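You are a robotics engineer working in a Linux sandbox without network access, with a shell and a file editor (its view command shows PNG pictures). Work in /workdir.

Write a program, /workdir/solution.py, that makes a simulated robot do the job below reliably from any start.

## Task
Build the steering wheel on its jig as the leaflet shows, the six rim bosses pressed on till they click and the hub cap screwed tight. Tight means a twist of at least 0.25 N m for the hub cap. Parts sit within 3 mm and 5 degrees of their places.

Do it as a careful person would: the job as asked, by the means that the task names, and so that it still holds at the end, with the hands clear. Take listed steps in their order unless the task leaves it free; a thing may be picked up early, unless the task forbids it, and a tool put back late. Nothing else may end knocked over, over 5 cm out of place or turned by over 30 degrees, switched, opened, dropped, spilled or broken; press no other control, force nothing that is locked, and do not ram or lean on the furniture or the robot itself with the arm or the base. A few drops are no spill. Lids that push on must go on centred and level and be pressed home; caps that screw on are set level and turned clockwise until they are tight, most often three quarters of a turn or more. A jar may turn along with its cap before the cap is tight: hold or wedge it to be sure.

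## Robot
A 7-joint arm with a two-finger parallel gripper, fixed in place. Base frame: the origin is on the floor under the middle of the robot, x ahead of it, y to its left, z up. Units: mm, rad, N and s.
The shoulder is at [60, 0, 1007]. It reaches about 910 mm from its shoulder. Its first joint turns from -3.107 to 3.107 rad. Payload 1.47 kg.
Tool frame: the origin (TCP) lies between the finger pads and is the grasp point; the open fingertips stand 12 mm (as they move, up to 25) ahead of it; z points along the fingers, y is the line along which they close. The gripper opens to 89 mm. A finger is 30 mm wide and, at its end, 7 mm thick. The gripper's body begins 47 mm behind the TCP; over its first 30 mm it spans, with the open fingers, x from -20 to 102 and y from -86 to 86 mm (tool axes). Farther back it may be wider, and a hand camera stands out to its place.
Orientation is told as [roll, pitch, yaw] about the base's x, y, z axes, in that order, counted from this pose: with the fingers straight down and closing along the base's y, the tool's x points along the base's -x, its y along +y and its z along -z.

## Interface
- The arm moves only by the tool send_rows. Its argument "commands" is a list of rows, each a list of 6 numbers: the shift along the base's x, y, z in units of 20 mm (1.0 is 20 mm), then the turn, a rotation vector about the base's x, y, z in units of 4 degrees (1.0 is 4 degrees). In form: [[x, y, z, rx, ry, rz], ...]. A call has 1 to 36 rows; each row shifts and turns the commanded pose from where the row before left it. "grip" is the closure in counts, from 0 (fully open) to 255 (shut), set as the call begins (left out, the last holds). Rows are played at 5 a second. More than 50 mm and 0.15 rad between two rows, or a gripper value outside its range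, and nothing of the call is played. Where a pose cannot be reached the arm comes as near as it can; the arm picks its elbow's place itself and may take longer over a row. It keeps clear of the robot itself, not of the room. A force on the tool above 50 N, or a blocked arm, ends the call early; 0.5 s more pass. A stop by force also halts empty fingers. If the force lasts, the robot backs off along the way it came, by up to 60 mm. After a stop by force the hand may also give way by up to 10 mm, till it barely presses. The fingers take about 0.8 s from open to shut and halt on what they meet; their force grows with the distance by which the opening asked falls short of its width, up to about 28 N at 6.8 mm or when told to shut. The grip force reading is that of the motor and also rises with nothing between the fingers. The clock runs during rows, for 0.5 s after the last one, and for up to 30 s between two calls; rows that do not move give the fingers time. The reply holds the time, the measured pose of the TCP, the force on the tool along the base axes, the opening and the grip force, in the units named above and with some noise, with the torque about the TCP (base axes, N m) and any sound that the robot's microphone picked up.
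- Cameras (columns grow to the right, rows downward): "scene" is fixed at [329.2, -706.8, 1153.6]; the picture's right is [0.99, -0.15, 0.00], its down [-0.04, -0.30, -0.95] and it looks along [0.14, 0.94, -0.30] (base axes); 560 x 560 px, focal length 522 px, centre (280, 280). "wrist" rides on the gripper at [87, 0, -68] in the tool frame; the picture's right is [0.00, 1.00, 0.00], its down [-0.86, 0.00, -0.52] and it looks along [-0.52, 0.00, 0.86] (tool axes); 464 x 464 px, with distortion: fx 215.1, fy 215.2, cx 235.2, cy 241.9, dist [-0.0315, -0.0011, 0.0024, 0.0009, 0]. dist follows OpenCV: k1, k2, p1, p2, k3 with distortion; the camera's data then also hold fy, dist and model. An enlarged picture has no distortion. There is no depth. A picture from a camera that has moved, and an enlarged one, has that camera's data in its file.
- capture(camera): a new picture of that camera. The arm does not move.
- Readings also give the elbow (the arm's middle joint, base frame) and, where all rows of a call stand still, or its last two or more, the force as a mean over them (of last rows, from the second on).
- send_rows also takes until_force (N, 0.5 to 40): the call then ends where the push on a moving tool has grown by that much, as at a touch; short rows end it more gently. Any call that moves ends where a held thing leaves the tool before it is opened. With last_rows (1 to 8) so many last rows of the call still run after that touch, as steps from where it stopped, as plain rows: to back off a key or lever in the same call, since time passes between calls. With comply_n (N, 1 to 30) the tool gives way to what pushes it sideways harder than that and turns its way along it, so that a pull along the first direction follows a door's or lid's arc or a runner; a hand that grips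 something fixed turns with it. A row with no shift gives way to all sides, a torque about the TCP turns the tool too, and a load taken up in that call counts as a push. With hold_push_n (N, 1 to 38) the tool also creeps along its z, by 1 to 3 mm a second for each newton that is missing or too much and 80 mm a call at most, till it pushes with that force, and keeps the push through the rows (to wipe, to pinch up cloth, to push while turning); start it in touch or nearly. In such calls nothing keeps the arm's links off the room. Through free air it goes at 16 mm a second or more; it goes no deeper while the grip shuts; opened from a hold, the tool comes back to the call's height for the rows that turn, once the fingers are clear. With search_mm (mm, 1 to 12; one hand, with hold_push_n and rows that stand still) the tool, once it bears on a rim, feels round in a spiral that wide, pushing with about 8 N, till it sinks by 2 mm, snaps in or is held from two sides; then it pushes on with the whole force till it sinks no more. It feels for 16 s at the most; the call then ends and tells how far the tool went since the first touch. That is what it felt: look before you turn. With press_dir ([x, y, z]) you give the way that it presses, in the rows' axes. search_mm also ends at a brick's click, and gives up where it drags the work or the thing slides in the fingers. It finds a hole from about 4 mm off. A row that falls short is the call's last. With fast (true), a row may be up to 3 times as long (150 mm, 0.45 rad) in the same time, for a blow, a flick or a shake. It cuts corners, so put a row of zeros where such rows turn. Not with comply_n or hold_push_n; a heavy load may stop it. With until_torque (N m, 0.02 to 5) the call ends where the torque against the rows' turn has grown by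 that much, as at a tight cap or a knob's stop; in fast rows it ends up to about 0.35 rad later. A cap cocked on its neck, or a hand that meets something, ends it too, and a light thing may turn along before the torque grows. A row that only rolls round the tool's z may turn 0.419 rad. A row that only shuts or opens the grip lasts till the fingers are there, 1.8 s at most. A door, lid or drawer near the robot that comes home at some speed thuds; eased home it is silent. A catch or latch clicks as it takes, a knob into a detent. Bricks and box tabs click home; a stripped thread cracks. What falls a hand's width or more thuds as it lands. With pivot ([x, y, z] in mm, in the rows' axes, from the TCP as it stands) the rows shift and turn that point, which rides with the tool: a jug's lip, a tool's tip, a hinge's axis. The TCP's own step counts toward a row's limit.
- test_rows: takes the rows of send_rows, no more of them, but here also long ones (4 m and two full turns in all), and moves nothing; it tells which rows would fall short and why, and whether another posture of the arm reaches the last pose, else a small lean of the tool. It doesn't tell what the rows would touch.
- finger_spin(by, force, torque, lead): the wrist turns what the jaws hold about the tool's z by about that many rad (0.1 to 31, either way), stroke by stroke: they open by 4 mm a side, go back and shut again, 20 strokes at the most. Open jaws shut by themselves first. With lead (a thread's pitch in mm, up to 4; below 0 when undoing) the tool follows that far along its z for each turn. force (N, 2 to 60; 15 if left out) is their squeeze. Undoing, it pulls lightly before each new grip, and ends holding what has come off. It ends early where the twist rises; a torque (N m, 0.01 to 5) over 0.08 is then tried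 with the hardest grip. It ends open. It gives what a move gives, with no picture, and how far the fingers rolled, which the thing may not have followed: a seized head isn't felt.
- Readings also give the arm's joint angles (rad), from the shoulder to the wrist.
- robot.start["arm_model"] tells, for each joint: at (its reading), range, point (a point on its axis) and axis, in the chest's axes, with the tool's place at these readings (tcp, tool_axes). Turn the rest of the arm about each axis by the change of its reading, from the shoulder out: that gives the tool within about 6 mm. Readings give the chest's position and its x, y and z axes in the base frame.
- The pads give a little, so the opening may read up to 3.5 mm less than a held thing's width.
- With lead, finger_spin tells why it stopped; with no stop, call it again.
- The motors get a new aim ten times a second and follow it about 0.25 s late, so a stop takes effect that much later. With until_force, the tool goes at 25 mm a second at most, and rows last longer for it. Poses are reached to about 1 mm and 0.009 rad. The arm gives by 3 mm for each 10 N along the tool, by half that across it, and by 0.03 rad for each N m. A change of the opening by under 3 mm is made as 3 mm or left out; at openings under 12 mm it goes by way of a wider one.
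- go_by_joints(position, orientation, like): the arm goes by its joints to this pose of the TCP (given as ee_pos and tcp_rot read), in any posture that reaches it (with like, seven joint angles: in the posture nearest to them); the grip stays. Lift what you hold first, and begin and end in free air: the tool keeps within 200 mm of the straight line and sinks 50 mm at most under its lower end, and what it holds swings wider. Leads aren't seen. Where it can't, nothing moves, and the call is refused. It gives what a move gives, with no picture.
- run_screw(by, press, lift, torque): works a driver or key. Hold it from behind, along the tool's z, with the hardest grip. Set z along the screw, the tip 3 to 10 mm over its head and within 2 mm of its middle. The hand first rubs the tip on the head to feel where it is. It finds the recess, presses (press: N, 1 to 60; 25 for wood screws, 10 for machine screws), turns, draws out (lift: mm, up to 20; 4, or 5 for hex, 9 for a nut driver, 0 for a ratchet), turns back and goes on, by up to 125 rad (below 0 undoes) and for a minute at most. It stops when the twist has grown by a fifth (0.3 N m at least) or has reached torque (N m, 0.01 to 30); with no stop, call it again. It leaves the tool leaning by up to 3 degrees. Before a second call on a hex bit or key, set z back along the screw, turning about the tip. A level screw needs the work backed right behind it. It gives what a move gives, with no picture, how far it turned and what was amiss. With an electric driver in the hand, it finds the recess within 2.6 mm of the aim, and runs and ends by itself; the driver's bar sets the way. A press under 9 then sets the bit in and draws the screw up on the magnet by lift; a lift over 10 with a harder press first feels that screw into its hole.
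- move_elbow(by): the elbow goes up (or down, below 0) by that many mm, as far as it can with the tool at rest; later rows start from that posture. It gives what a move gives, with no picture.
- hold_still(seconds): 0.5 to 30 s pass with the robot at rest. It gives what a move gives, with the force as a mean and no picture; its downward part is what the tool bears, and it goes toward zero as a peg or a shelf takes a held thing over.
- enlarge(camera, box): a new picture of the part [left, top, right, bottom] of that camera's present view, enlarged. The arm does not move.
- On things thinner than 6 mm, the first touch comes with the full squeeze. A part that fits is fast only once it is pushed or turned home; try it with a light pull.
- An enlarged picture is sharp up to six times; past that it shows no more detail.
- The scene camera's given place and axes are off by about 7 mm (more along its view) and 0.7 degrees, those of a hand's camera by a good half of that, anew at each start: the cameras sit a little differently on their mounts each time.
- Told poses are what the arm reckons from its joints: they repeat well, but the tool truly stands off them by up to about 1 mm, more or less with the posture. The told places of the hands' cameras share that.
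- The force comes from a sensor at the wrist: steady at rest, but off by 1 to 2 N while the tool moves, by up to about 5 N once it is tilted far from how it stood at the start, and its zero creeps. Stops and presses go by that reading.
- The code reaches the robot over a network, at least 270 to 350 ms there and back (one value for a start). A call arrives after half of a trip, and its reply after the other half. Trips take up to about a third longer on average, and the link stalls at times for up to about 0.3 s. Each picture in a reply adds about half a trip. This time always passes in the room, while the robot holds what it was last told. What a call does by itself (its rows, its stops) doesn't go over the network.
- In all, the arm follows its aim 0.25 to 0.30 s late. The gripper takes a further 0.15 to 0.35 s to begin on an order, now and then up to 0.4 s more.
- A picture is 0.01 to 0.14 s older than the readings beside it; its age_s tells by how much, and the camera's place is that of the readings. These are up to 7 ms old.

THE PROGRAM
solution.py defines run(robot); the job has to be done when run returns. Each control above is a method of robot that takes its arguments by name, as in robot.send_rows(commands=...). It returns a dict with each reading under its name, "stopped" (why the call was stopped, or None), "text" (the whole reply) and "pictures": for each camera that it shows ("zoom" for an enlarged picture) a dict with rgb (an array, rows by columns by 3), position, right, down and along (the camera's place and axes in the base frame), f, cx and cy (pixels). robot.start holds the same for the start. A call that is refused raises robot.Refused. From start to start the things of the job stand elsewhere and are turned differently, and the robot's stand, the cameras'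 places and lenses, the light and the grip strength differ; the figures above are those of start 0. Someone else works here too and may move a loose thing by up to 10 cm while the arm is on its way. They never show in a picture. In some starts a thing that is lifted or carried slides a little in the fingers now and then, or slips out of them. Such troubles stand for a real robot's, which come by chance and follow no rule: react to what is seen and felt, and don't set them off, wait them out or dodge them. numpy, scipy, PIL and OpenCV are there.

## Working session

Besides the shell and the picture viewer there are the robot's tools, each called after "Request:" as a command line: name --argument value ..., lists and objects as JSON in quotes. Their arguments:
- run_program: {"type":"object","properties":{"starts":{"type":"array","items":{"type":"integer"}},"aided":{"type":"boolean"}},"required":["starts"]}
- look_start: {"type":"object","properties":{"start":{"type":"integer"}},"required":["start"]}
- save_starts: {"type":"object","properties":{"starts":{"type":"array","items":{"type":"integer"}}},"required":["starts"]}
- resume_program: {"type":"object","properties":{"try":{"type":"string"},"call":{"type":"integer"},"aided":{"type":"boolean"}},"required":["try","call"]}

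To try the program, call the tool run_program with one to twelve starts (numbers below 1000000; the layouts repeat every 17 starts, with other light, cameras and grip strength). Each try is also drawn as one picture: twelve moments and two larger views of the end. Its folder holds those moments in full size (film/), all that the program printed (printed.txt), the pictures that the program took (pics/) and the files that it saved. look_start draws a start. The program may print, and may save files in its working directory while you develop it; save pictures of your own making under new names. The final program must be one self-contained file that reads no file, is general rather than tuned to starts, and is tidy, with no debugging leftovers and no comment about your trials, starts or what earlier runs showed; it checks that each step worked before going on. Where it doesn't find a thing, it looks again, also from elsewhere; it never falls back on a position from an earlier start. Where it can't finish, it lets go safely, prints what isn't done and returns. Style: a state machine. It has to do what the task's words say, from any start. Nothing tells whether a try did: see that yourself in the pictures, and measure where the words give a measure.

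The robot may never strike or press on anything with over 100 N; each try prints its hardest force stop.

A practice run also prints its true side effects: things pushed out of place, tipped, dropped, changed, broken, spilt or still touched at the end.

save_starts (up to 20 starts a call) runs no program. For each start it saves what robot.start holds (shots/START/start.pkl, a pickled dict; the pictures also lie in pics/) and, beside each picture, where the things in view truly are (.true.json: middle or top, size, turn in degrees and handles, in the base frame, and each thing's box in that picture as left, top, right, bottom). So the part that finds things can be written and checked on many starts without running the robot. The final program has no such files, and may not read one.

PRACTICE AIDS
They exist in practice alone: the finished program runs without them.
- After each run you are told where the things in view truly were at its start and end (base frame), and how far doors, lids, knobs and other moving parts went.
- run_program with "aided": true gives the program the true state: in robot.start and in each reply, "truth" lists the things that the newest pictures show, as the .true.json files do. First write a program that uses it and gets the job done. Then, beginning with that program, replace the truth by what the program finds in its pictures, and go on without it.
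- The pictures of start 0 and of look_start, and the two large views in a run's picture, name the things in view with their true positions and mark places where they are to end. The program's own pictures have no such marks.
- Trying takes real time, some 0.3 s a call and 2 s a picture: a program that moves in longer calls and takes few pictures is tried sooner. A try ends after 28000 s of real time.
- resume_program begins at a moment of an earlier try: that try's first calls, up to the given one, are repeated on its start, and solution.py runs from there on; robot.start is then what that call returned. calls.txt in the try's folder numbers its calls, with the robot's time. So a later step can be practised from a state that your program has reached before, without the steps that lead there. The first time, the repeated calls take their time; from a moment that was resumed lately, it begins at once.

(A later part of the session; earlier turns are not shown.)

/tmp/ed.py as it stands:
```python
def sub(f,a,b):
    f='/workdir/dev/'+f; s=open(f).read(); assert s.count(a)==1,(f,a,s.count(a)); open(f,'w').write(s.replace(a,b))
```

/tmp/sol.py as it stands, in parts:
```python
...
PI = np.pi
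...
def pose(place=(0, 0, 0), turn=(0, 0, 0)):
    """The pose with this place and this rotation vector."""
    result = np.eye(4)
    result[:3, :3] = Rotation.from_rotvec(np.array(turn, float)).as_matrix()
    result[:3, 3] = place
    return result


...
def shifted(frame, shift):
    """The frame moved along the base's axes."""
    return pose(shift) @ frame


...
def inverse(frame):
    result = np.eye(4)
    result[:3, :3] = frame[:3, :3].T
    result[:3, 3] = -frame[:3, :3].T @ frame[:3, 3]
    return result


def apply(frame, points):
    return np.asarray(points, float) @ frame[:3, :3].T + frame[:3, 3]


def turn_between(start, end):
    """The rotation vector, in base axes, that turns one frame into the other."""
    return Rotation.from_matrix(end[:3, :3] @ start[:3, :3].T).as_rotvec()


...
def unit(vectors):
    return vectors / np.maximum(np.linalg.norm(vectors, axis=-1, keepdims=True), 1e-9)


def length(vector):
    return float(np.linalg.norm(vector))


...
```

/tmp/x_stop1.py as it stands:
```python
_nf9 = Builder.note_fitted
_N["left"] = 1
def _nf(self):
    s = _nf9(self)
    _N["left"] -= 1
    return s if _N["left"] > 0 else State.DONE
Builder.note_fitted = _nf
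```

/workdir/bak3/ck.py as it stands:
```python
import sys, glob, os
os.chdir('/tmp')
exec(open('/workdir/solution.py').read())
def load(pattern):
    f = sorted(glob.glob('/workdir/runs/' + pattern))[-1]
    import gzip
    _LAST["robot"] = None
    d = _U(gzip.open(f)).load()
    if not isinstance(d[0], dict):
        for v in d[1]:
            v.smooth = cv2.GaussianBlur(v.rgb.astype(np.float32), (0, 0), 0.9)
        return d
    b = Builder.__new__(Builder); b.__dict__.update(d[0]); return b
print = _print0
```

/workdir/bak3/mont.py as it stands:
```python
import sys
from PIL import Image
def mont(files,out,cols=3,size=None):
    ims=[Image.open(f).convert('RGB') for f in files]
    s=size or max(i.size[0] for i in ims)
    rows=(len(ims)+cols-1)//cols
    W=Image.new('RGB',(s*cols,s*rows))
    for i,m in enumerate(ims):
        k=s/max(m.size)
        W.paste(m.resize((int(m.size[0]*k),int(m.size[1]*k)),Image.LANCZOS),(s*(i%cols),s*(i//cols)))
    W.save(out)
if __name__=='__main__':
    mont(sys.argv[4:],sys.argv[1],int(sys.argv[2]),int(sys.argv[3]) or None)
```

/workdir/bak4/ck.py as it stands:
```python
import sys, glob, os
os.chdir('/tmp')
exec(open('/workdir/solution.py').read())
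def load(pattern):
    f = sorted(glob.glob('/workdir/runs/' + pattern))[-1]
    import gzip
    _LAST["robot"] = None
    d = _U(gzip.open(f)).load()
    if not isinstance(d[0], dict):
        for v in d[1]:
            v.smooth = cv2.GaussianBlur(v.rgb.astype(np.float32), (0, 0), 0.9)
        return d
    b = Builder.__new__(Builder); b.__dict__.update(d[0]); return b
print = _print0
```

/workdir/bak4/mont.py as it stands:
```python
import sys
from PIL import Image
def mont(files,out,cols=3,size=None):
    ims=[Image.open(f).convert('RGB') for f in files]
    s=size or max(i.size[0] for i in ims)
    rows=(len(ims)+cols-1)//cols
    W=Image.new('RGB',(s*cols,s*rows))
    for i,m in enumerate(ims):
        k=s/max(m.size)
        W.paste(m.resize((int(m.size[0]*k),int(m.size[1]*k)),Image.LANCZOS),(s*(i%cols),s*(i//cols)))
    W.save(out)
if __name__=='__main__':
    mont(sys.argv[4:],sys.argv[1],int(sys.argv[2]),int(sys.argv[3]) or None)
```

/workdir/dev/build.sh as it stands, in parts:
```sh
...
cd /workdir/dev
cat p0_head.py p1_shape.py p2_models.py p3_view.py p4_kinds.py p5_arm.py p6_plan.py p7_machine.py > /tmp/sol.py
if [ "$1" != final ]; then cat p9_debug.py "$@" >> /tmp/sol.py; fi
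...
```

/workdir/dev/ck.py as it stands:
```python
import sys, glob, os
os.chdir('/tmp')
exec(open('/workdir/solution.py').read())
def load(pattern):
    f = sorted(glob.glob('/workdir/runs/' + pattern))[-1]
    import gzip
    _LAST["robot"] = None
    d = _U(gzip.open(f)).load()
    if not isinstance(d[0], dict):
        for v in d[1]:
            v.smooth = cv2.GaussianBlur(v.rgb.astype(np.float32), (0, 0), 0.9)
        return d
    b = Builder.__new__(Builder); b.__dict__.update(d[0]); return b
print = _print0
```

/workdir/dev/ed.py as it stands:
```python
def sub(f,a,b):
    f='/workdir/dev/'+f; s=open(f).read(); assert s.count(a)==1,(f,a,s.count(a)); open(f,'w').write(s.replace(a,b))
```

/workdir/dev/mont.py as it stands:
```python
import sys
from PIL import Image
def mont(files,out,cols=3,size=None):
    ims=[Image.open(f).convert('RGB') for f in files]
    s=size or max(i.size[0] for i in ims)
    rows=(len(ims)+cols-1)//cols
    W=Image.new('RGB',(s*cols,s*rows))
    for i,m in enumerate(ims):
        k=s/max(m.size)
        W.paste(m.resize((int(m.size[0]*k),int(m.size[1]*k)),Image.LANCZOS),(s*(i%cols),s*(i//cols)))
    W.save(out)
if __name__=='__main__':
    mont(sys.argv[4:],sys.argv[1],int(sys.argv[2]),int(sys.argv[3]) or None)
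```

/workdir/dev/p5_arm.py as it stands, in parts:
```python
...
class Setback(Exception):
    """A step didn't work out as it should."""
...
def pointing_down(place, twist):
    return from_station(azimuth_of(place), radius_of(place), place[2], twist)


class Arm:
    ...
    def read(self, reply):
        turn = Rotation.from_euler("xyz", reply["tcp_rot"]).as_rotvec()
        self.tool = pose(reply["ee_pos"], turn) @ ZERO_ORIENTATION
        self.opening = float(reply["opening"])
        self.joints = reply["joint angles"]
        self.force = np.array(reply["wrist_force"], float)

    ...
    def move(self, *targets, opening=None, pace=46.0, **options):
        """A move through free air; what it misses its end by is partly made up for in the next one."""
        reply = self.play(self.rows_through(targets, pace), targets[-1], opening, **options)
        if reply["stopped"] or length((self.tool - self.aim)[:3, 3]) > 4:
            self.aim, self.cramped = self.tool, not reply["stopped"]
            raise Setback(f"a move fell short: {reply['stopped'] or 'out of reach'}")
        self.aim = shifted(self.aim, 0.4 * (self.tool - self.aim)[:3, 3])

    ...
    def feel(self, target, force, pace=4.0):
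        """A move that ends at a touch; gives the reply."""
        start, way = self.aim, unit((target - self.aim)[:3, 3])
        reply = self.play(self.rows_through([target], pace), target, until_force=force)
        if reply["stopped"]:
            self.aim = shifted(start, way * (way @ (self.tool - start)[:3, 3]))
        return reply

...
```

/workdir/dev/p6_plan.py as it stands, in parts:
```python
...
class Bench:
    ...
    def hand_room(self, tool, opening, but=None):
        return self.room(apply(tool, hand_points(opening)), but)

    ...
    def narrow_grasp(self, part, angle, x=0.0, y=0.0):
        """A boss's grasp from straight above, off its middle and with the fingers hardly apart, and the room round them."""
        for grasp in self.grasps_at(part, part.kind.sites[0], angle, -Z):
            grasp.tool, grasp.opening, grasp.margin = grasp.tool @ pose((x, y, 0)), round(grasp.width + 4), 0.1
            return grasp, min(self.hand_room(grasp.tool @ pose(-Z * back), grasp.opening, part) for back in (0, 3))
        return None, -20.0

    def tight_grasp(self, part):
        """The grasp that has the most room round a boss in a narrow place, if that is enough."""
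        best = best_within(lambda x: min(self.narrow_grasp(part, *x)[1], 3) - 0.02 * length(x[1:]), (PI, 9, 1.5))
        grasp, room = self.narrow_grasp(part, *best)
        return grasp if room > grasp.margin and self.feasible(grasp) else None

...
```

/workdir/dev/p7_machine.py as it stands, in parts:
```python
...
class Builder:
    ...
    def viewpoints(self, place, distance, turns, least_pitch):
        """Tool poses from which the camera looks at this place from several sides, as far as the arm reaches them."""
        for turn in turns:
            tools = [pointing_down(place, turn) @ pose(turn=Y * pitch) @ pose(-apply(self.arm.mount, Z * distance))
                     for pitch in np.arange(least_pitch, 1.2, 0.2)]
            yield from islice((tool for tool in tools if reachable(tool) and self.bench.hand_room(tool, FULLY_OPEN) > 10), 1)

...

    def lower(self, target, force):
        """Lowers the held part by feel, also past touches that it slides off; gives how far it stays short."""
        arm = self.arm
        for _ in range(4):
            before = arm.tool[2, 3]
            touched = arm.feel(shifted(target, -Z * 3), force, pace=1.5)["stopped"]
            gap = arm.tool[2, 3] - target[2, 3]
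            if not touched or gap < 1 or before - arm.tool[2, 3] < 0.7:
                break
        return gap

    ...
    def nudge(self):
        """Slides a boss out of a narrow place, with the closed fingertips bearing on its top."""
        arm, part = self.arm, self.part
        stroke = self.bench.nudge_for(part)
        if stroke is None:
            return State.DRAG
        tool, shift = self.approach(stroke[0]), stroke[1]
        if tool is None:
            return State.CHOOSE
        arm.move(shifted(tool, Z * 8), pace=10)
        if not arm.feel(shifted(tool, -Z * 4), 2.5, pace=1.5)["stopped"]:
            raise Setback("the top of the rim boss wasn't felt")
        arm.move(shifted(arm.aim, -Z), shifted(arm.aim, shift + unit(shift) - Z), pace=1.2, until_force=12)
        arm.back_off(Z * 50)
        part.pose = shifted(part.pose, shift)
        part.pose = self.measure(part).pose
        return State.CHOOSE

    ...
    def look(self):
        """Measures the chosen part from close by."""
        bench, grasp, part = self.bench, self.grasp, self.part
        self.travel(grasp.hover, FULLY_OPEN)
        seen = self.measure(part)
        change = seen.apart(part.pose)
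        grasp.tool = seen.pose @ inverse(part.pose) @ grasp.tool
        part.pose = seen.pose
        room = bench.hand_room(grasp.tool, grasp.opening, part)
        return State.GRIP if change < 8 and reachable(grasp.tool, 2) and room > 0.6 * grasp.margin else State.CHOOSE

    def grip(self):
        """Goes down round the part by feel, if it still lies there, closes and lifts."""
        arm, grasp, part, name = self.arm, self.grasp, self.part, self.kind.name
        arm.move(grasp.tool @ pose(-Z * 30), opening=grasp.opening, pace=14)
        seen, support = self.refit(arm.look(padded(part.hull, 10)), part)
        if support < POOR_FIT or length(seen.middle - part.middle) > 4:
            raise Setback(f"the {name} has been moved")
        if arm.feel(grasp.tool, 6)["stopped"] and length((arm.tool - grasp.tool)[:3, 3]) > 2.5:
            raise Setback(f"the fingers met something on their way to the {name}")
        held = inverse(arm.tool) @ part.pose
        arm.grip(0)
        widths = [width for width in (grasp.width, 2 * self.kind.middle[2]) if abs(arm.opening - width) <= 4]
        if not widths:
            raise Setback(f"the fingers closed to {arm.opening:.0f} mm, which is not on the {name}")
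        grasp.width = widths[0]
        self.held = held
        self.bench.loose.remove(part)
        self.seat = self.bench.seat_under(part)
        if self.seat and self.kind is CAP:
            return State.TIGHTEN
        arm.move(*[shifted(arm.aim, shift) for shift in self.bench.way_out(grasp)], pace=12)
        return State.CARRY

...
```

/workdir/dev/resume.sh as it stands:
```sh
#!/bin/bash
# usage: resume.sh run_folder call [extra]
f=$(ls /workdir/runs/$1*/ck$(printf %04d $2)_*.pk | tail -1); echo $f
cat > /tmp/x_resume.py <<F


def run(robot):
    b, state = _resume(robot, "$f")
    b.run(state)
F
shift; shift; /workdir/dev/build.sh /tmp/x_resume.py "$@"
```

Request:
resume_program --try "029_start44" --call 1385

```text
start 44: the program ran to its end; ended at 2963 s after 128 calls; force stops 0; side effects: none; picture: runs/034_start44/film.png
truly, at the start (base frame, mm): wheel spoke middle [329.0, 333.0, 753.0], turned -111.0 degrees; wheel spoke middle [374.0, 472.0, 753.0], turned -167.0 degrees; wheel spoke middle [416.0, 665.0, 753.0], turned 83.0 degrees; wheel spoke middle [612.0, 412.0, 753.0], turned -173.0 degrees; wheel spoke middle [580.0, 500.0, 753.0], turned -179.0 degrees; wheel spoke middle [597.0, 609.0, 753.0], turned 160.0 degrees; rim segment middle [328.0, -40.0, 750.0], turned 4.0 degrees; rim segment middle [590.0, -201.0, 750.0], turned 163.0 degrees; rim segment middle [765.0, -193.0, 750.0], turned -161.0 degrees; rim segment middle [582.0, -85.0, 750.0], turned 116.0 degrees; rim segment middle [334.0, -224.0, 750.0], turned -121.0 degrees; rim segment middle [474.0, -366.0, 750.0], turned 138.0 degrees; rim boss middle [331.0, -342.0, 746.0], turned -25.0 degrees; rim boss middle [480.0, -142.0, 746.0],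 turned 42.0 degrees; rim boss middle [679.0, -126.0, 746.0], turned -7.0 degrees; rim boss middle [520.0, -230.0, 746.0], turned -118.0 degrees
truly, at the end (base frame, mm): wheel spoke middle [357.0, 103.0, 771.0], turned -150.0 degrees; wheel spoke middle [522.0, 197.0, 771.0], turned 30.0 degrees; wheel spoke middle [522.0, 102.0, 771.0], turned -30.0 degrees; wheel spoke middle [358.0, 198.0, 771.0], turned 150.0 degrees; wheel spoke middle [440.0, 55.0, 771.0], turned -90.0 degrees; wheel spoke middle [440.0, 246.0, 771.0], turned 90.0 degrees; rim segment middle [543.0, 150.0, 768.0], turned 0.0 degrees; rim segment middle [336.0, 150.0, 768.0], turned 179.0 degrees; rim segment middle [492.0, 240.0, 768.0], turned 60.0 degrees; rim segment middle [388.0, 240.0, 768.0], turned 120.0 degrees; rim segment middle [492.0, 61.0, 768.0], turned -60.0 degrees; rim segment middle [388.0, 61.0, 768.0], turned -120.0 degrees; rim boss middle [363.0, 153.0, 758.0], turned 102.0 degrees; rim boss middle [440.0, 258.0, 784.0], turned 87.0 degrees; rim boss middle [346.0, 96.0, 784.0], turned 22.0 degrees; rim boss middle [347.0, 204.0, 784.0], turned -76.0 degrees
1439 GRIP: the fingers met something on their way to the rim boss
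1512 No further rim boss is to be found.
1513 spoke: done
1513 rim segment: done
1513 rim boss: NOT DONE, 1 of 6 not fitted
1513 hub cap: NOT DONE, 1 of 1 not fitted
```

```bash
cd /workdir/runs/034_start44; cut -c1-235 log.txt | grep -v "^   fit.*sup 0.[0-5]" | sed 's/ Mz[-0-9.]*//; s/ q\[.*\] az[-0-9.]*//' | head -120
```

```text
== choose real 0 
== look real 17 rim boss at [458.59  -8.62 745.87] r399 fetch True lean 0 twist 2.63 open 31 site [ 6.99 -5.54  1.5 ]
   #1386 t2684 send_ 19 {'grip': 1} p[466.  -13.9 834.7] F[-0.8  1.4  0.7] op88.7 
   fit1213 boss sup 0.84 n70 try1/3 d[-1.02 -1.93  0.  ] r[-0.  0.  0.] at[457.57 -10.56 739.87] h0 up1.000
== grip real 33 
   #1388 t2687 send_ 3 {'grip': 166} p[464.5 -16.1 795.5] F[-0.5  1.2  1.1] op31.6 
   fit1214 boss sup 0.77 n53 try0/3 d[-0.1  -0.24  0.  ] r[-0.  0. -0.] at[457.47 -10.8  739.87] h-0 up1.000
   #1390 t2690 send_ 8 {'until_force': 6} p[464.5 -16.4 766.6] F[-0.5 -0.1  1.1] op31.3 
   #1391 t2691 send_ 1 {'grip': 254} p[464.4 -16.3 766.5] F[-1.2  1.2  1. ] op26.9 
   #1392 t2693 send_ 6 {} p[476.4 -16.  798.3] F[-1.1  1.2  0.5] op26.9 
== carry real 46 
   fit1215 boss sup 0.96 n104 try0/1 d[ 0.46 -0.78 -0.57] r[ 0.06  0.3  -0.46] at[469.12 -10.67 772.01] h0 up1.000
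== park real 47 
   #1394 t2697 send_ 10 {} p[444.3 -73.1 797.9] F[-1.1  1.6  0.7] op26.9 
   fit1216 boss sup 0.99 n104 try0/1 d[ 0.18  0.02 -0.04] r[-0.09 -0.06  0.01] at[445.31 -63.   771.61] h-59 up1.000
   #1396 t2698 send_ 1 {'until_force': 8} p[444.6 -72.8 794.4] F[-0.8  0.7  0.6] op26.9 
   #1397 t2703 send_ 20 {'until_force': 6} p[444.8 -72.6 766.5] F[-0.9  0.9  1.2] op26.9 stopped in row 20: TOUCH
   gap -1.3
   #1398 t2705 send_ 1 {'grip': 138} p[444.8 -72.6 766.5] F[-0.8  0.9  1.3] op40.8 
   #1399 t2706 send_ 3 {} p[443.4 -72.1 836.5] F[-0.6  1.4  1. ] op40.8 
   #1400 t2708 send_ 1 {'grip': 1} p[443.9 -72.2 836.8] F[-0.8  0.9  1. ] op88.4 
   fit1217 boss sup 0.99 n145 try0/1 d[1.06 0.08 0.  ] r[ 0. -0. -0.] at[445.91 -63.11 739.87] h-60 up1.000
== choose real 64 
== look real 68 rim boss at [445.91 -63.11 745.87] r391 fetch False lean 0 twist -0.09 open 42 site [-0.   0.   1.5]
   #1402 t2716 send_ 16 {'grip': 1} p[446.7 -63.  836.2] F[-0.4  0.9  1.2] op88.4 
   fit1218 boss sup 0.99 n146 try0/1 d[-0.08 -0.35 -0.  ] r[ 0. -0.  0.] at[445.83 -63.46 739.87] h-60 up1.000
== grip real 74 
   #1404 t2718 send_ 3 {'grip': 135} p[445.9 -63.2 796.1] F[-0.5  1.1  1.2] op41.5 
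   fit1219 boss sup 1.00 n145 try0/1 d[0.06 0.03 0.  ] r[ 0. -0. -0.] at[445.89 -63.42 739.87] h-60 up1.000
   #1406 t2721 send_ 8 {'until_force': 6} p[446.3 -63.2 766.5] F[-0.4  0.8  0.9] op41.5 
   #1407 t2723 send_ 1 {'grip': 254} p[446.3 -63.1 766.5] F[-0.8  1.   1.2] op25.8 
   #1408 t2725 send_ 4 {} p[446.2 -63.2 798.7] F[-0.4  1.3  0.1] op25.8 
== carry real 83 
   fit1220 boss sup 0.98 n98 try0/1 d[-0.05 -0.15 -0.58] r[-0.12  0.36  0.  ] at[446.04 -63.05 772.63] h-60 up1.000
   #1410 t2728 send_ 9 {} p[348.5 206.3 826.4] F[-0.7  0.6  0.6] op25.8 
== insert real 88 seat 5 twist -0.10
   fit1221 boss sup 0.99 n96 try0/1 d[0.08 0.18 0.05] r[ 0. -0. -0.] at[348.96 205.66 800.21] h-16 up1.000
   fit1222 wheel sup 0.91 n480 d[-0.41 -0.93  0.  ] r[-0.   -0.   -0.13] at[440.28 149.07 739.87] h-151 up1.000
   #1412 t2730 send_ 3 {'until_force': 8} p[348.1 205.  814.7] F[-0.6  1.   0.8] op25.8 
   fit1223 boss sup 0.99 n95 try0/1 d[ 0.29  0.11 -0.29] r[-0.16  0.03 -0.  ] at[348.6  204.41 789.02] h-16 up1.000
   fit1224 wheel sup 0.95 n370 d[-0.4  -1.08  0.  ] r[-0.   -0.   -0.09] at[440.33 149.   739.87] h-151 up1.000
   #1414 t2732 send_ 1 {'until_force': 8} p[348.2 205.  813.7] F[-0.7  1.2  0.5] op25.8 
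   #1415 t2734 send_ 8 {'until_force': 10} p[348.5 205.9 805.6] F[-2.6 -1.   8.5] op25.8 
   gap -0.1
   #1416 t2737 send_ 1 {'grip': 138} p[348.4 205.8 805.7] F[-0.4  1.   0.9] op41.1 
   #1417 t2738 send_ 3 {} p[348.1 205.7 873. ] F[-0.4  1.6  1.1] op41.1 
== check real 114 
   #1418 t2740 send_ 1 {'grip': 1} p[348.1 205.7 872.7] F[-0.3  1.6  1.2] op88.4 
   fit1225 wheel sup 0.89 n419 d[-0.51 -0.9   0.  ] r[-0.   -0.   -0.07] at[440.23 149.2  739.87] h-151 up1.000
   fit1226 boss sup 0.97 n146 try0/1 d[ 0.39  0.17 -0.  ] r[ 0.   -0.    0.01] at[348.05 205.   779.87] h-16 up1.000
== press real 116 
   #1420 t2744 send_ 3 {'grip': 254} p[348.  206.2 844.1] F[-0.7  1.6  1. ] op0.0 
   #1421 t2745 send_ 3 {} p[348.5 205.5 823.6] F[-0.4  0.9  1.2] op0.0 
   #1422 t2747 send_ 7 {'until_force': 4} p[349.  205.7 815.8] F[-0.5  0.7  2.3] op0.0 stopped in row 6: TOUCH
   #1423 t2749 send_ 3 {} p[349.2 205.7 815.6] F[-2.5  0.1 10.4] op0.0 
   #1424 t2750 send_ 3 {} p[349.3 205.8 815.5] F[-4.  -2.5 17.6] op0.0 
   #1425 t2752 send_ 3 {} p[349.4 205.8 815.3] F[-6.5 -3.7 26.7] op0.0 
   #1426 t2753 send_ 3 {} p[349.  205.8 814.3] F[-8.  -4.2 31.6] op0.0 heard: snap
   #1427 t2755 send_ 4 {} p[346.5 204.5 830.9] F[-0.3  1.   1.1] op0.0 
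== choose real 154 
== nudge real 164 
   #1428 t2781 send_ 8 {'grip': 254} p[365.7 137.1 833.5] F[-0.9  0.8  0.8] op0.0 
   fit1227 boss sup 0.99 n107 try0/1 d[-0.63  1.05  0.  ] r[0.   0.   0.04] at[362.85 131.16 764.09] h0 up-1.000
   #1430 t2783 send_ 4 {} p[365.9 138.5 796.3] F[-0.8  1.1  1. ] op0.0 
   #1431 t2785 send_ 8 {'until_force': 2.5} p[366.4 138.5 788.8] F[-0.7  1.2  1.4] op0.0 stopped in row 7: TOUCH
   #1432 t2790 send_ 20 {'until_force': 12} p[368.5 160.9 788.4] F[-0.5 -1.1  3.8] op0.0 
   #1433 t2792 send_ 6 {} p[367.5 160.9 837.5] F[-0.4  0.9  0.8] op0.0 
   fit1228 boss sup 0.95 n111 try0/1 d[-0.8   0.84  0.  ] r[-0.  0. -0.] at[364.35 153.34 764.09] h-0 up-1.000
== choose real 213 
== look real 224 rim boss at [364.37 153.37 758.09] r341 fetch True lean 0 twist 2.68 open 31 site [1.55 1.51 6.5 ]
   #1435 t2808 send_ 16 {'grip': 1} p[366.6 153.1 852.5] F[-0.6  0.9  0.2] op88.7 
   fit1229 boss sup 1.00 n81 try0/1 d[-0.21 -0.03  0.  ] r[-0.    0.    0.01] at[364.14 153.31 764.09] h-0 up-1.000
== grip real 237 
   #1437 t2810 send_ 3 {'grip': 166} p[366.1 152.2 812.2] F[-0.7  1.   0.8] op31.3 
   fit1230 boss sup 1.00 n71 try0/1 d[-0.36 -0.15  0.  ] r[-0.  0. -0.] at[363.78 153.16 764.09] h-0 up-1.000
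   #1439 t2814 send_ 8 {'until_force': 6} p[365.2 151.8 786.1] F[-0.7  0.9  0.3] op31.3 stopped in row 8: TOUCH
GRIP: the fingers met something on their way to the rim boss
== recover real 248 
   #1440 t2816 send_ 5 {} p[365.8 152.4 825.5] F[-0.7  1.1  0.8] op31.3 
== survey real 252 
   #1441 t2822 send_ 22 {'grip': 1} p[379.7 160.  969.9] F[-0.8  1.4  0.7] op88.7 
== seek real 258 
   #1443 t2827 send_ 18 {'grip': 1} p[364.4 167.4 807.3] F[-0.9  1.5  1.1] op88.7 
== seek real 262 
== survey real 262 
   #1445 t2833 send_ 23 {'grip': 1} p[370.6 169.1 968.6] F[-0.4  1.1  0.8] op88.7 
== seek real 267 
== seek real 267 
== survey real 267 
   #1447 t2837 send_ 15 {'grip': 1} p[381.2 147.4 968.7] F[-0.6  1.9  0.6] op88.7 
== seek real 271 
== seek real 271 
== survey real 271 
   #1449 t2840 send_ 8 {'grip': 1} p[385.6 128.3 999.1] F[-0.8  1.3  0.6] op88.7 
== seek real 273 
== seek real 273 
== survey real 273 
   #1451 t2843 send_ 5 {'grip': 1} p[ 478.9  165.  1050.2] F[-1.1  1.5  0.7] op88.7 
== seek real 276 
== seek real 276 
== survey real 276 
   #1453 t2846 send_ 11 {'grip': 1} p[194.7 322.8 999.2] F[-0.5  1.   0.6] op88.7 
== seek real 279 
== seek real 279 
== survey real 279 
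   #1455 t2849 send_ 7 {'grip': 1} p[ 365.5  330.6 1049.9] F[-1.3  1.5  0.9] op88.7 
== seek real 282 
== seek real 282 
== survey real 282 
   #1457 t2851 send_ 4 {'grip': 1} p[ 392.9  399.  1000. ] F[-1.4  1.4  0.4] op88.7 
== seek real 284 
== seek real 284 
== survey real 284 
   #1459 t2855 send_ 14 {'grip': 1} p[ 508.3  -33.7 1050.3] F[-0.8  1.1  0.3] op88.7 
== survey real 288 
   #1461 t2858 send_ 7 {'grip': 1} p[ 378.7 -143.7 1000. ] F[-0.6  1.4  1.2] op88.7 
== survey real 290 
   #1463 t2861 send_ 8 {'grip': 1} p[576.  -63.4 999.7] F[-0.5  1.6  0.4] op88.7 
== survey real 292 
   #1465 t2866 send_ 19 {'grip': 1} p[ 190.1  430.6 1049.4] F[-0.7  1.3  0.7] op88.7 
```

```bash
cd /workdir/runs/034_start44; python /workdir/dev/mont.py /tmp/m.jpg 3 460 fit1228.jpg fit1229.jpg fit1230.jpg; grep -n "1435\|1437\|1439" log.txt | cut -c1-200; ls ck14[34]*; cat > /tmp/t4.py <<'E'
exec(open('/workdir/dev/ck.py').read())
b = load('034_start44/ck1439_recover.pk')
g=b.grasp; arm=b.arm; bench=b.bench
print(g.tool[:3,3],arm.tool[:3,3]); print('tool err in grasp frame',(inverse(g.tool)@arm.tool)[:3,3],turn_between(g.tool,arm.tool))
print('boss in tool',apply(inverse(arm.tool),b.part.middle), 'room',bench.hand_room(arm.tool,31,b.part),bench.hand_room(g.tool,31,b.part))
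E
python /tmp/t4.py
```

```text
71:   #1435 t2808 send_ 16 {'grip': 1} p[366.6 153.1 852.5] F[-0.6  0.9  0.2] Mz-0.04 op88.7 q[ 0.5 -0.2 -0.   2.7 -0.   0.7 -2.7] az0.5 
74:   #1437 t2810 send_ 3 {'grip': 166} p[366.1 152.2 812.2] F[-0.7  1.   0.8] Mz-0.02 op31.3 q[ 0.5 -0.1 -0.   2.7 -0.   0.6 -2.7] az0.5 
76:   #1439 t2814 send_ 8 {'until_force': 6} p[365.2 151.8 786.1] F[-0.7  0.9  0.3] Mz-0.04 op31.3 q[ 0.5 -0.  -0.   2.7  0.   0.5 -2.7] az0.5 stopped in row 8: TOUCH
ck1434_choose.pk
ck1436_grip.pk
ck1439_recover.pk
[365.72 151.83 782.36] [365.2 151.8 786.1]
tool err in grasp frame [ 0.52 -0.03 -3.74] [-0.  0. -0.]
boss in tool [ 0.93  1.58 28.01] room 0.2000847477512906 0.6768210152012131
```

View /tmp/m.jpg

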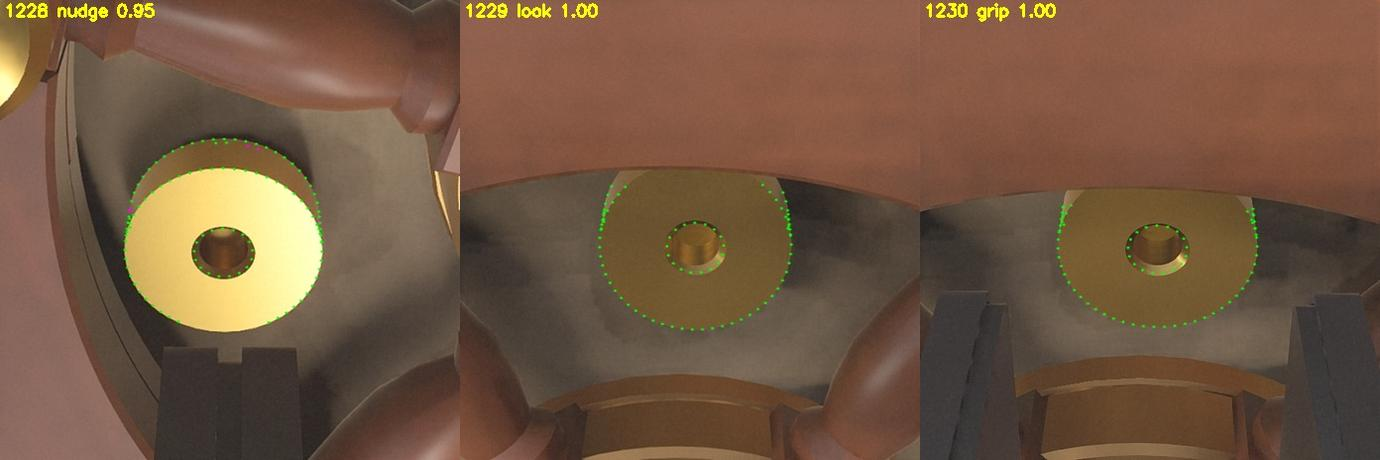

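```bash
cd /workdir/dev; cat > /tmp/e3.py <<'E'
from ed import sub
sub('p7_machine.py', '''        if arm.feel(grasp.tool, 6)["stopped"] and length((arm.tool - grasp.tool)[:3, 3]) > 2.5:
            raise Setback(f"the fingers met something on their way to the {name}")
''', '''        if not any(self.reaches(grasp.tool @ pose(Y * aside)) for aside in (0, 1.2, -1.2)):
            raise Setback(f"the fingers met something on their way to the {name}")
''')
sub('p7_machine.py', '''    def lower(self, target, force):''', '''    def reaches(self, tool):
        """Whether the open fingers, going along their line, get to this pose; at a touch they draw back a little."""
        arm = self.arm
        short = (inverse(tool) @ arm.aim)[:3, 3]
        if abs(short[1]) > 0.8:
            arm.move(tool @ pose(Z * short[2]))
        if not arm.feel(tool, 6)["stopped"] or length((arm.tool - tool)[:3, 3]) < 2.5:
            return True
        arm.move(arm.aim @ pose(-Z * 7))
        return False

    def lower(self, target, force):''')
sub('p7_machine.py', "shifted(arm.aim, shift + unit(shift) - Z)", "shifted(arm.aim, shift - Z)")
sub('p7_machine.py', "room > 0.6 * grasp.margin", "room > grasp.margin - 0.8")
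sub('p6_plan.py', "round(grasp.width + 4), 0.1", "round(grasp.width + 4), -0.3")
sub('p6_plan.py', "(PI, 9, 1.5))", "(PI, 9, 0.5))")
sub('p7_machine.py', '''            tools = [pointing_down(place, turn) @ pose(turn=Y * pitch) @ pose(-apply(self.arm.mount, Z * distance))
                     for pitch in np.arange(least_pitch, 1.2, 0.2)]
''', '''            tools = (pointing_down(place, turn) @ pose(turn=Y * pitch) @ pose(-apply(self.arm.mount, Z * (distance + more)))
                     for pitch, more in product(np.arange(least_pitch, 1.2, 0.2), (0, 25, 50)))
''')
E
python /tmp/e3.py; ./resume.sh 034_start44 1434 /tmp/x_stop1.py
```

```text
/workdir/runs/034_start44/ck1434_choose.pk
2136 /workdir/solution.py
```

Request:
resume_program --try "034_start44" --call 49

```text
start 44: the program ran to its end; ended at 380 s after 204 calls; force stops 0; side effects: none; picture: runs/035_start44/film.png
truly, at the start (base frame, mm): wheel spoke middle [329.0, 333.0, 753.0], turned -111.0 degrees; wheel spoke middle [374.0, 472.0, 753.0], turned -167.0 degrees; wheel spoke middle [416.0, 665.0, 753.0], turned 83.0 degrees; wheel spoke middle [612.0, 412.0, 753.0], turned -173.0 degrees; wheel spoke middle [580.0, 500.0, 753.0], turned -179.0 degrees; wheel spoke middle [597.0, 609.0, 753.0], turned 160.0 degrees; rim segment middle [328.0, -40.0, 750.0], turned 4.0 degrees; rim segment middle [590.0, -201.0, 750.0], turned 163.0 degrees; rim segment middle [765.0, -193.0, 750.0], turned -161.0 degrees; rim segment middle [582.0, -85.0, 750.0], turned 116.0 degrees; rim segment middle [334.0, -224.0, 750.0], turned -121.0 degrees; rim segment middle [474.0, -366.0, 750.0], turned 138.0 degrees; rim boss middle [331.0, -342.0, 746.0], turned -25.0 degrees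; rim boss middle [480.0, -142.0, 746.0], turned 42.0 degrees; rim boss middle [679.0, -126.0, 746.0], turned -7.0 degrees; rim boss middle [520.0, -230.0, 746.0], turned -118.0 degrees
truly, at the end (base frame, mm): wheel spoke middle [329.0, 333.0, 753.0], turned -111.0 degrees; wheel spoke middle [374.0, 472.0, 753.0], turned -167.0 degrees; wheel spoke middle [416.0, 665.0, 753.0], turned 83.0 degrees; wheel spoke middle [612.0, 412.0, 753.0], turned -173.0 degrees; wheel spoke middle [580.0, 500.0, 753.0], turned -179.0 degrees; wheel spoke middle [597.0, 609.0, 753.0], turned 160.0 degrees; rim segment middle [325.0, -45.0, 750.0], turned 18.0 degrees; rim segment middle [590.0, -201.0, 750.0], turned 163.0 degrees; rim segment middle [765.0, -193.0, 750.0], turned -161.0 degrees; rim segment middle [582.0, -85.0, 750.0], turned 116.0 degrees; rim segment middle [334.0, -224.0, 750.0], turned -121.0 degrees; rim segment middle [474.0, -366.0, 750.0], turned 138.0 degrees; rim boss middle [396.0, 46.0, 758.0], turned 151.0 degrees; rim boss middle [429.0, 41.0, 764.0], turned 58.0 degrees; rim boss middle [679.0, -126.0, 746.0], turned -7.0 degrees; rim boss middle [328.0, 15.0, 746.0], turned 96.0 degrees
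1435 LOOK: out of reach
1460 CHECK: the rim boss isn't seen on its seat
1482 CHECK: the rim boss isn't seen on its seat
1493 GRIP: stopped in row 4: the held thing left the tool
1512 INSERT: the rim boss stays 2.7 mm over its seat
1521 INSERT: the rim boss stays 2.7 mm over its seat
1530 INSERT: the rim boss stays 2.8 mm over its seat
1554 INSERT: the rim boss stays 2.7 mm over its seat
1563 INSERT: the rim boss stays 3.0 mm over its seat
1572 INSERT: the rim boss stays 2.7 mm over its seat
1638 spoke: done
1638 rim segment: done
1638 rim boss: done
1638 hub cap: NOT DONE, 1 of 1 not fitted
1638 NOT SURE: no click was heard from rim boss 2
```

Request:
resume_program --try "034_start44" --call 1434

```text
start 44: the program ran to its end; ended at 3084 s after 146 calls; force stops 0; side effects: none; picture: runs/036_start44/film.png
truly, at the start (base frame, mm): wheel spoke middle [329.0, 333.0, 753.0], turned -111.0 degrees; wheel spoke middle [374.0, 472.0, 753.0], turned -167.0 degrees; wheel spoke middle [416.0, 665.0, 753.0], turned 83.0 degrees; wheel spoke middle [612.0, 412.0, 753.0], turned -173.0 degrees; wheel spoke middle [580.0, 500.0, 753.0], turned -179.0 degrees; wheel spoke middle [597.0, 609.0, 753.0], turned 160.0 degrees; rim segment middle [328.0, -40.0, 750.0], turned 4.0 degrees; rim segment middle [590.0, -201.0, 750.0], turned 163.0 degrees; rim segment middle [765.0, -193.0, 750.0], turned -161.0 degrees; rim segment middle [582.0, -85.0, 750.0], turned 116.0 degrees; rim segment middle [334.0, -224.0, 750.0], turned -121.0 degrees; rim segment middle [474.0, -366.0, 750.0], turned 138.0 degrees; rim boss middle [331.0, -342.0, 746.0], turned -25.0 degrees; rim boss middle [480.0, -142.0, 746.0], turned 42.0 degrees; rim boss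 middle [679.0, -126.0, 746.0], turned -7.0 degrees; rim boss middle [520.0, -230.0, 746.0], turned -118.0 degrees
truly, at the end (base frame, mm): wheel spoke middle [357.0, 103.0, 771.0], turned -150.0 degrees; wheel spoke middle [522.0, 197.0, 771.0], turned 30.0 degrees; wheel spoke middle [522.0, 102.0, 771.0], turned -30.0 degrees; wheel spoke middle [358.0, 198.0, 771.0], turned 150.0 degrees; wheel spoke middle [440.0, 55.0, 771.0], turned -90.0 degrees; wheel spoke middle [440.0, 245.0, 771.0], turned 90.0 degrees; rim segment middle [543.0, 150.0, 768.0], turned 0.0 degrees; rim segment middle [337.0, 150.0, 768.0], turned 179.0 degrees; rim segment middle [492.0, 240.0, 768.0], turned 60.0 degrees; rim segment middle [388.0, 240.0, 768.0], turned 120.0 degrees; rim segment middle [491.0, 60.0, 768.0], turned -60.0 degrees; rim segment middle [388.0, 61.0, 768.0], turned -120.0 degrees; rim boss middle [440.0, 42.0, 784.0], turned 25.0 degrees; rim boss middle [440.0, 258.0, 784.0], turned 87.0 degrees; rim boss middle [346.0, 96.0, 784.0], turned 23.0 degrees; rim boss middle [347.0, 204.0, 784.0], turned -76.0 degrees
1535 SEEK  boss 0.77 up 0.0 z 12 rjig 213
1580 spoke: done
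1580 rim segment: done
1580 rim boss: done
1580 hub cap: NOT DONE, 1 of 1 not fitted
```

```bash
cd /workdir/runs/036_start44; cut -c1-235 log.txt | grep -v "^   fit.*sup 0.[0-7]" | sed 's/ Mz[-0-9.]*//; s/ q\[.*\] az[-0-9.]*//' | grep -v "^== seek\|^== survey\|^   fit" | head -110
```

```text
== choose real 167 
== look real 178 rim boss at [364.37 153.37 758.09] r341 fetch True lean 0 twist -0.49 open 31 site [0.85 0.53 6.5 ]
   #1435 t2808 send_ 12 {'grip': 1} p[365.8 153.3 852.9] F[-1.   1.   0.9] op88.7 
== grip real 190 
   #1437 t2810 send_ 3 {'grip': 166} p[366.1 152.4 812.2] F[-0.7  1.4  1.4] op31.6 
   #1439 t2813 send_ 8 {'until_force': 6} p[365.1 152.4 787.2] F[-1.   0.4  1.1] op31.3 stopped in row 8: TOUCH
   #1440 t2814 send_ 1 {} p[365.6 152.9 794.7] F[-0.8  0.5  0.6] op31.3 
   #1441 t2816 send_ 1 {} p[365.7 151.3 794.7] F[-0.4  1.1  0.7] op31.6 
   #1442 t2818 send_ 4 {'until_force': 6} p[365.3 150.6 784.4] F[-0.9  0.6  0.8] op31.3 stopped in row 4: TOUCH
   #1443 t2819 send_ 1 {'grip': 254} p[366.1 151.4 784.7] F[-0.3  1.7  2.3] op26.5 
   #1444 t2821 send_ 4 {} p[365.4 151.5 816.5] F[-0.9  1.3  0.2] op26.5 
== carry real 218 
== park real 219 
   #1446 t2824 send_ 7 {} p[386.2 -56.7 803.7] F[-0.8  1.   0.2] op26.5 
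   #1448 t2825 send_ 1 {'until_force': 8} p[386.6 -55.9 800.1] F[-0.4  1.3  0.6] op26.5 
   #1449 t2830 send_ 21 {'until_force': 6} p[387.4 -55.9 772.7] F[-0.9  1.3  0.9] op26.5 stopped in row 21: TOUCH
   gap 0.9
   #1450 t2832 send_ 1 {'grip': 138} p[387.4 -55.9 772.7] F[-0.8  1.3  0.7] op41.1 
   #1451 t2834 send_ 3 {} p[387.5 -55.9 842.9] F[-0.7  0.6  1.1] op41.1 
   #1452 t2835 send_ 1 {'grip': 1} p[387.8 -55.9 842.7] F[-0.7  1.3  0.9] op88.7 
   #1453 t2837 send_ 5 {'grip': 1} p[401.8 -58.4 969.4] F[-0.6  1.7  0.5] op88.7 
== choose real 237 
== look real 237 rim boss at [385.72 -54.4  745.87] r330 fetch True lean 32 twist -1.67 open 43 site [ 2.65 -9.29  1.41]
   #1456 t2843 send_ 16 {'grip': 1} p[380.6 -95.8 830.8] F[-1.5  1.   0.5] op88.7 
== grip real 241 
   #1458 t2845 send_ 3 {'grip': 132} p[382.5 -74.7 797.3] F[-1.4  1.4  0.7] op43.2 
   #1460 t2848 send_ 8 {'until_force': 6} p[385.3 -59.3 771.4] F[-1.2  1.2  1. ] op43.2 
   #1461 t2850 send_ 1 {'grip': 254} p[385.2 -59.2 771.4] F[-1.1  1.   1.1] op26.9 
   #1462 t2852 send_ 4 {} p[385.4 -59.  803.3] F[-1.3  0.8 -0.3] op26.9 
== carry real 249 
== park real 250 
   #1464 t2858 send_ 24 {} p[371.5 -76.6 797.2] F[-1.2  1.2 -0.3] op26.9 
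   #1466 t2860 send_ 1 {'until_force': 8} p[372.1 -76.5 794.1] F[-1.7  0.9 -0.3] op26.9 
   #1467 t2864 send_ 19 {'until_force': 6} p[371.9 -77.3 765.8] F[-1.2  1.3 -0.1] op26.9 
   gap -2.5
   #1468 t2866 send_ 1 {'grip': 138} p[371.9 -77.3 765.9] F[-1.5  1.1  0.2] op40.8 
   #1469 t2867 send_ 3 {} p[ 339.6 -128.2  800.4] F[-1.1  1.4  0.1] op40.8 
   #1470 t2869 send_ 1 {'grip': 1} p[ 339.8 -128.5  800.3] F[-1.1  1.4 -0.1] op88.4 
   #1471 t2873 send_ 14 {'grip': 1} p[401.  -59.1 970. ] F[-0.5  1.1  0.9] op88.4 
== choose real 278 
== look real 278 rim boss at [394.01 -38.18 745.87] r336 fetch True lean 32 twist -1.42 open 43 site [-0.2  -9.56  1.28]
   #1474 t2878 send_ 14 {'grip': 1} p[388.3 -79.  830.7] F[-1.3  0.8  0.6] op88.4 
== grip real 282 
   #1476 t2880 send_ 3 {'grip': 132} p[389.5 -58.2 797.4] F[-1.4  1.3  0.4] op42.5 
   #1478 t2884 send_ 8 {'until_force': 6} p[391.2 -42.1 770.8] F[-1.1  0.5  1. ] op42.5 
   #1479 t2886 send_ 1 {'grip': 254} p[391.1 -42.5 771.1] F[-1.   0.4  1.1] op27.2 
   #1480 t2887 send_ 4 {} p[391.4 -42.4 803.6] F[-1.1  0.5 -0.3] op27.2 
== carry real 291 
== park real 292 
   #1482 t2893 send_ 23 {} p[374.6 -78.7 795.9] F[-1.9  0.9 -0.5] op27.2 
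   #1484 t2895 send_ 1 {'until_force': 8} p[374.1 -78.6 792.3] F[-1.5  0.8 -0.5] op27.2 
   #1485 t2900 send_ 19 {'until_force': 6} p[374.3 -78.2 764.4] F[-2.   1.1  2.2] op27.2 
   gap -2.9
   #1486 t2901 send_ 1 {'grip': 138} p[374.3 -78.2 764.4] F[-1.3  0.8  0.4] op41.1 
   #1487 t2902 send_ 3 {} p[ 345.8 -134.4  794.8] F[-1.4  1.2  0. ] op41.1 
   #1488 t2904 send_ 1 {'grip': 1} p[ 346.2 -134.5  794.8] F[-1.2  1.   0. ] op88.4 
   #1489 t2908 send_ 15 {'grip': 1} p[401.7 -59.  969.6] F[-0.9  1.2  1.2] op88.4 
== choose real 319 
== look real 319 rim boss at [400.1  -41.33 745.87] r343 fetch True lean 32 twist -1.42 open 43 site [-0.22 -9.51  1.2 ]
   #1492 t2913 send_ 14 {'grip': 1} p[393.9 -81.8 830.5] F[-1.4  1.1  0.4] op88.4 
== grip real 323 
   #1494 t2916 send_ 3 {'grip': 132} p[395.1 -61.8 797. ] F[-1.6  1.   0.7] op42.8 
   #1496 t2919 send_ 8 {'until_force': 6} p[398.1 -45.7 770.6] F[-1.1  0.7  0.7] op42.8 
   #1497 t2921 send_ 1 {'grip': 254} p[398.2 -46.  770.8] F[-1.   0.6  0.8] op27.2 
   #1498 t2923 send_ 4 {} p[397.7 -45.4 802.7] F[-1.1  1.   0.1] op27.2 
== carry real 333 
== park real 334 
   #1500 t2929 send_ 23 {} p[375.3 -78.6 796.4] F[-1.5  0.4 -0.1] op27.2 
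   #1502 t2930 send_ 1 {'until_force': 8} p[374.5 -78.6 792.3] F[-1.6  0.8 -0.5] op27.2 
   #1503 t2935 send_ 19 {'until_force': 6} p[374.6 -78.9 764.5] F[-1.7  1.2 -0.5] op27.2 
   gap -2.8
   #1504 t2936 send_ 1 {'grip': 138} p[374.5 -78.9 764.6] F[-1.6  1.2  0.1] op41.1 
   #1505 t2938 send_ 3 {} p[ 346.9 -134.8  794.9] F[-1.5  1.2 -0.1] op41.1 
   #1506 t2940 send_ 1 {'grip': 1} p[ 347.1 -135.1  794.9] F[-1.7  1.2 -0.1] op88.7 
   #1507 t2944 send_ 15 {'grip': 1} p[402.  -58.6 969.5] F[-0.6  1.4  0.9] op88.7 
== choose real 359 
== look real 359 rim boss at [396.15 -37.1  745.87] r338 fetch True lean 32 twist -1.43 open 43 site [-0.19 -9.6   1.33]
   #1510 t2949 send_ 14 {'grip': 1} p[390.1 -78.2 830.3] F[-1.4  1.1  0.7] op88.7 
== grip real 363 
   #1512 t2951 send_ 3 {'grip': 132} p[391.8 -57.5 796.5] F[-1.7  1.   0.9] op42.8 
   #1514 t2954 send_ 8 {'until_force': 6} p[393.2 -41.1 771.1] F[-1.7  0.9  0.7] op42.8 
   #1515 t2956 send_ 1 {'grip': 254} p[393.1 -41.5 771.3] F[-1.7  0.9  1.2] op26.5 
   #1516 t2958 send_ 4 {} p[393.3 -41.6 803.6] F[-1.3  0.9 -0.4] op26.5 
== carry real 373 
== park real 374 
   #1518 t2964 send_ 23 {} p[374.4 -79.2 795.9] F[-1.6  1.  -0.7] op26.5 
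   #1520 t2966 send_ 1 {'until_force': 8} p[373.7 -78.7 792.8] F[-1.4  0.7 -0.6] op26.5 
   #1521 t2971 send_ 20 {'until_force': 6} p[374.3 -78.5 764.6] F[-1.6  1.  -0.4] op25.8 
   gap -2.7
   #1522 t2972 send_ 1 {'grip': 138} p[374.3 -78.5 764.6] F[-1.5  1.   0.1] op40.5 
   #1523 t2974 send_ 3 {} p[ 345.5 -135.2  795.8] F[-1.8  0.8 -0.4] op40.5 
   #1524 t2975 send_ 1 {'grip': 1} p[ 345.8 -135.   795.6] F[-1.7  0.9 -0.4] op88.7 
   #1525 t2980 send_ 15 {'grip': 1} p[401.9 -59.5 969.5] F[-1.   1.3  0.9] op88.7 
   #1527 t2983 send_ 9 {'grip': 1} p[399.3 -46.2 969.5] F[-0.8  0.7  0.8] op88.7 
   #1530 t2990 send_ 23 {'grip': 1} p[397.  -43.7 807.7] F[-0.6  0.7  0.9] op88.7 
   #1532 t2994 send_ 17 {'grip': 1} p[369.8 -55.8 807. ] F[-0.7  0.9  0.7] op88.7 
   #1534 t2999 send_ 17 {'grip': 1} p[392.3 -75.3 807.3] F[-0.6  0.8  1.2] op88.7 
SEEK  boss 0.77 up 0.0 z 12 rjig 213
== choose real 432 
== look real 432 rim boss at [389.61 -56.26 752.02] r334 fetch True lean 16 twist 1.24 open 42 site [ 0.01  1.13 -1.28]
   #1536 t3014 send_ 8 {'grip': 1} p[399.1 -38.6 842.1] F[-0.4  0.6  0.7] op88.7 
== grip real 444 
   #1538 t3016 send_ 3 {'grip': 135} p[392.8 -49.3 803.5] F[-0.1  0.5  1.3] op42.2 
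   #1540 t3019 send_ 8 {'until_force': 6} p[388.8 -57.8 774.5] F[0.  0.4 1. ] op42.2 
   #1541 t3022 send_ 1 {'grip': 254} p[389.1 -57.6 774.7] F[0.  0.5 1.1] op26.9 
   #1542 t3023 send_ 4 {} p[388.5 -57.4 807.1] F[-0.5  0.4  0.3] op26.9 
== carry real 452 
== park real 452 
   #1544 t3027 send_ 12 {} p[375.8 -75.3 798.3] F[-1.6  1.2 -0.4] op26.9 
   #1546 t3029 send_ 1 {'until_force': 8} p[375.4 -75.2 794.4] F[-1.4  0.6 -0.5] op26.9 
```

```bash
cd /workdir/runs/036_start44; grep "^   fit\|^== \(look\|park\|carry\|choose\)" log.txt | cut -c1-170 | sed -n 8,50p
```

```text
   fit1232 boss sup 1.00 n85 try0/1 d[-0.11 -0.05  0.12] r[0.48 0.2  0.  ] at[384.81 -55.77 783.59] h0 up-1.000
   fit1233 boss sup 0.96 n106 try2/3 d[ 0.82 -0.57  0.  ] r[-180.    0.    0.] at[385.72 -54.4  751.87] h-0 up-1.000
== choose real 237 
== look real 237 rim boss at [385.72 -54.4  745.87] r330 fetch True lean 32 twist -1.67 open 43 site [ 2.65 -9.29  1.41]
   fit1234 boss sup 1.00 n138 try0/1 d[-0.97 -0.98  0.  ] r[ 0.  0. -0.] at[384.75 -55.38 751.87] h-0 up-1.000
   fit1235 boss sup 1.00 n139 try0/1 d[0.19 0.15 0.  ] r[ 0.  0. -0.] at[384.94 -55.23 751.87] h-0 up-1.000
== carry real 249 
   fit1236 boss sup 0.99 n99 try0/1 d[ 1.37 -0.25 -1.33] r[-0.69  0.02  0.06] at[385.16 -56.7  784.11] h0 up-1.000
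== park real 250 
   fit1237 boss sup 1.00 n100 try0/1 d[ 0.23  0.21 -0.  ] r[-0.17  0.1   0.16] at[382.92 -60.4  796.68] h150 up0.044
   fit1238 boss sup 0.96 n104 try2/3 d[-0.14 -1.33  0.  ] r[-180.     -0.02    0.  ] at[394.01 -38.18 751.87] h0 up-1.000
== choose real 278 
== look real 278 rim boss at [394.01 -38.18 745.87] r336 fetch True lean 32 twist -1.42 open 43 site [-0.2  -9.56  1.28]
   fit1239 boss sup 1.00 n139 try0/1 d[-0.9  -0.78  0.  ] r[ 0.  0. -0.] at[393.11 -38.96 751.87] h-0 up-1.000
   fit1240 boss sup 1.00 n140 try0/1 d[-0.02 -0.36  0.  ] r[ 0.  0. -0.] at[393.09 -39.32 751.87] h-0 up-1.000
== carry real 291 
   fit1241 boss sup 1.00 n99 try0/1 d[ 1.13  0.13 -0.71] r[-0.55 -0.07  0.21] at[393.5  -40.61 784.59] h0 up-1.000
== park real 292 
   fit1242 boss sup 1.00 n99 try0/1 d[0.13 0.22 0.04] r[0.1  0.07 0.1 ] at[383.47 -61.38 796.48] h150 up0.111
   fit1243 boss sup 0.95 n104 try2/3 d[-0.17 -0.84  0.  ] r[-180.   -0.    0.] at[400.1  -41.33 751.87] h0 up-1.000
== choose real 319 
== look real 319 rim boss at [400.1  -41.33 745.87] r343 fetch True lean 32 twist -1.42 open 43 site [-0.22 -9.51  1.2 ]
   fit1244 boss sup 1.00 n139 try0/1 d[-1.01 -0.77  0.  ] r[ 0.  0. -0.] at[399.09 -42.11 751.87] h-0 up-1.000
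   fit1245 boss sup 1.00 n140 try0/1 d[ 0.27 -0.32  0.  ] r[ 0.  0. -0.] at[399.36 -42.43 751.87] h-0 up-1.000
== carry real 333 
   fit1246 boss sup 1.00 n99 try0/1 d[ 1.41 -0.69 -0.66] r[-0.32 -0.39 -0.21] at[399.75 -43.2  784.4 ] h0 up-1.000
== park real 334 
   fit1247 boss sup 1.00 n99 try0/1 d[0.16 0.21 0.17] r[0.12 0.08 0.08] at[384.26 -60.7  796.37] h150 up0.106
   fit1248 boss sup 0.95 n104 try2/3 d[-0.08 -0.43  0.  ] r[-180.      0.01    0.  ] at[396.15 -37.1  751.87] h-0 up-1.000
== choose real 359 
== look real 359 rim boss at [396.15 -37.1  745.87] r338 fetch True lean 32 twist -1.43 open 43 site [-0.19 -9.6   1.33]
   fit1249 boss sup 1.00 n139 try0/1 d[-1.03 -1.14  0.  ] r[ 0.  0. -0.] at[395.12 -38.24 751.87] h-0 up-1.000
   fit1250 boss sup 1.00 n140 try0/1 d[0.16 0.13 0.  ] r[ 0.  0. -0.] at[395.29 -38.11 751.87] h-0 up-1.000
== carry real 373 
   fit1251 boss sup 0.99 n97 try0/1 d[ 0.84  0.25 -0.61] r[-0.1  -0.03  0.15] at[395.11 -39.81 784.67] h-0 up-1.000
== park real 374 
   fit1252 boss sup 1.00 n98 try0/1 d[0.1  0.01 0.17] r[ 0.13  0.05 -0.03] at[383.12 -61.16 796.24] h150 up0.111
   fit1253 boss sup 0.33 n137 try0/3 d[ 0.64 -1.17 -0.  ] r[ 0. -0.  0.] at[386.04 -58.67 739.87] h0 up1.000
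   fit1254 boss sup 0.77 n138 try1/3 d[0.26 2.59 0.53] r[ 9.33 -5.11 -6.37] at[386.65 -61.47 751.97] h-29 up0.007
   fit1255 boss sup 0.58 n139 try3/4 d[ 0.78  3.62 -0.55] r[163.04 -65.96  34.98] at[386.87 -62.17 751.87] h-25 up0.024
   fit1256 boss sup 0.58 n139 try3/4 d[0.32 3.87 0.73] r[151.11 -68.75  24.66] at[386.41 -62.1  752.05] h156 up0.038
   fit1257 boss sup 0.77 n139 try1/3 d[ 1.89  1.97 -1.02] r[  3.48  -1.69 -24.5 ] at[386.69 -61.5  751.98] h151 up0.007
   fit1258 boss sup 0.39 n145 try2/4 d[-0.08  2.36  0.27] r[ 4.44 -4.31 -2.95] at[392.09 -52.4  751.04] h-3 up0.370
```

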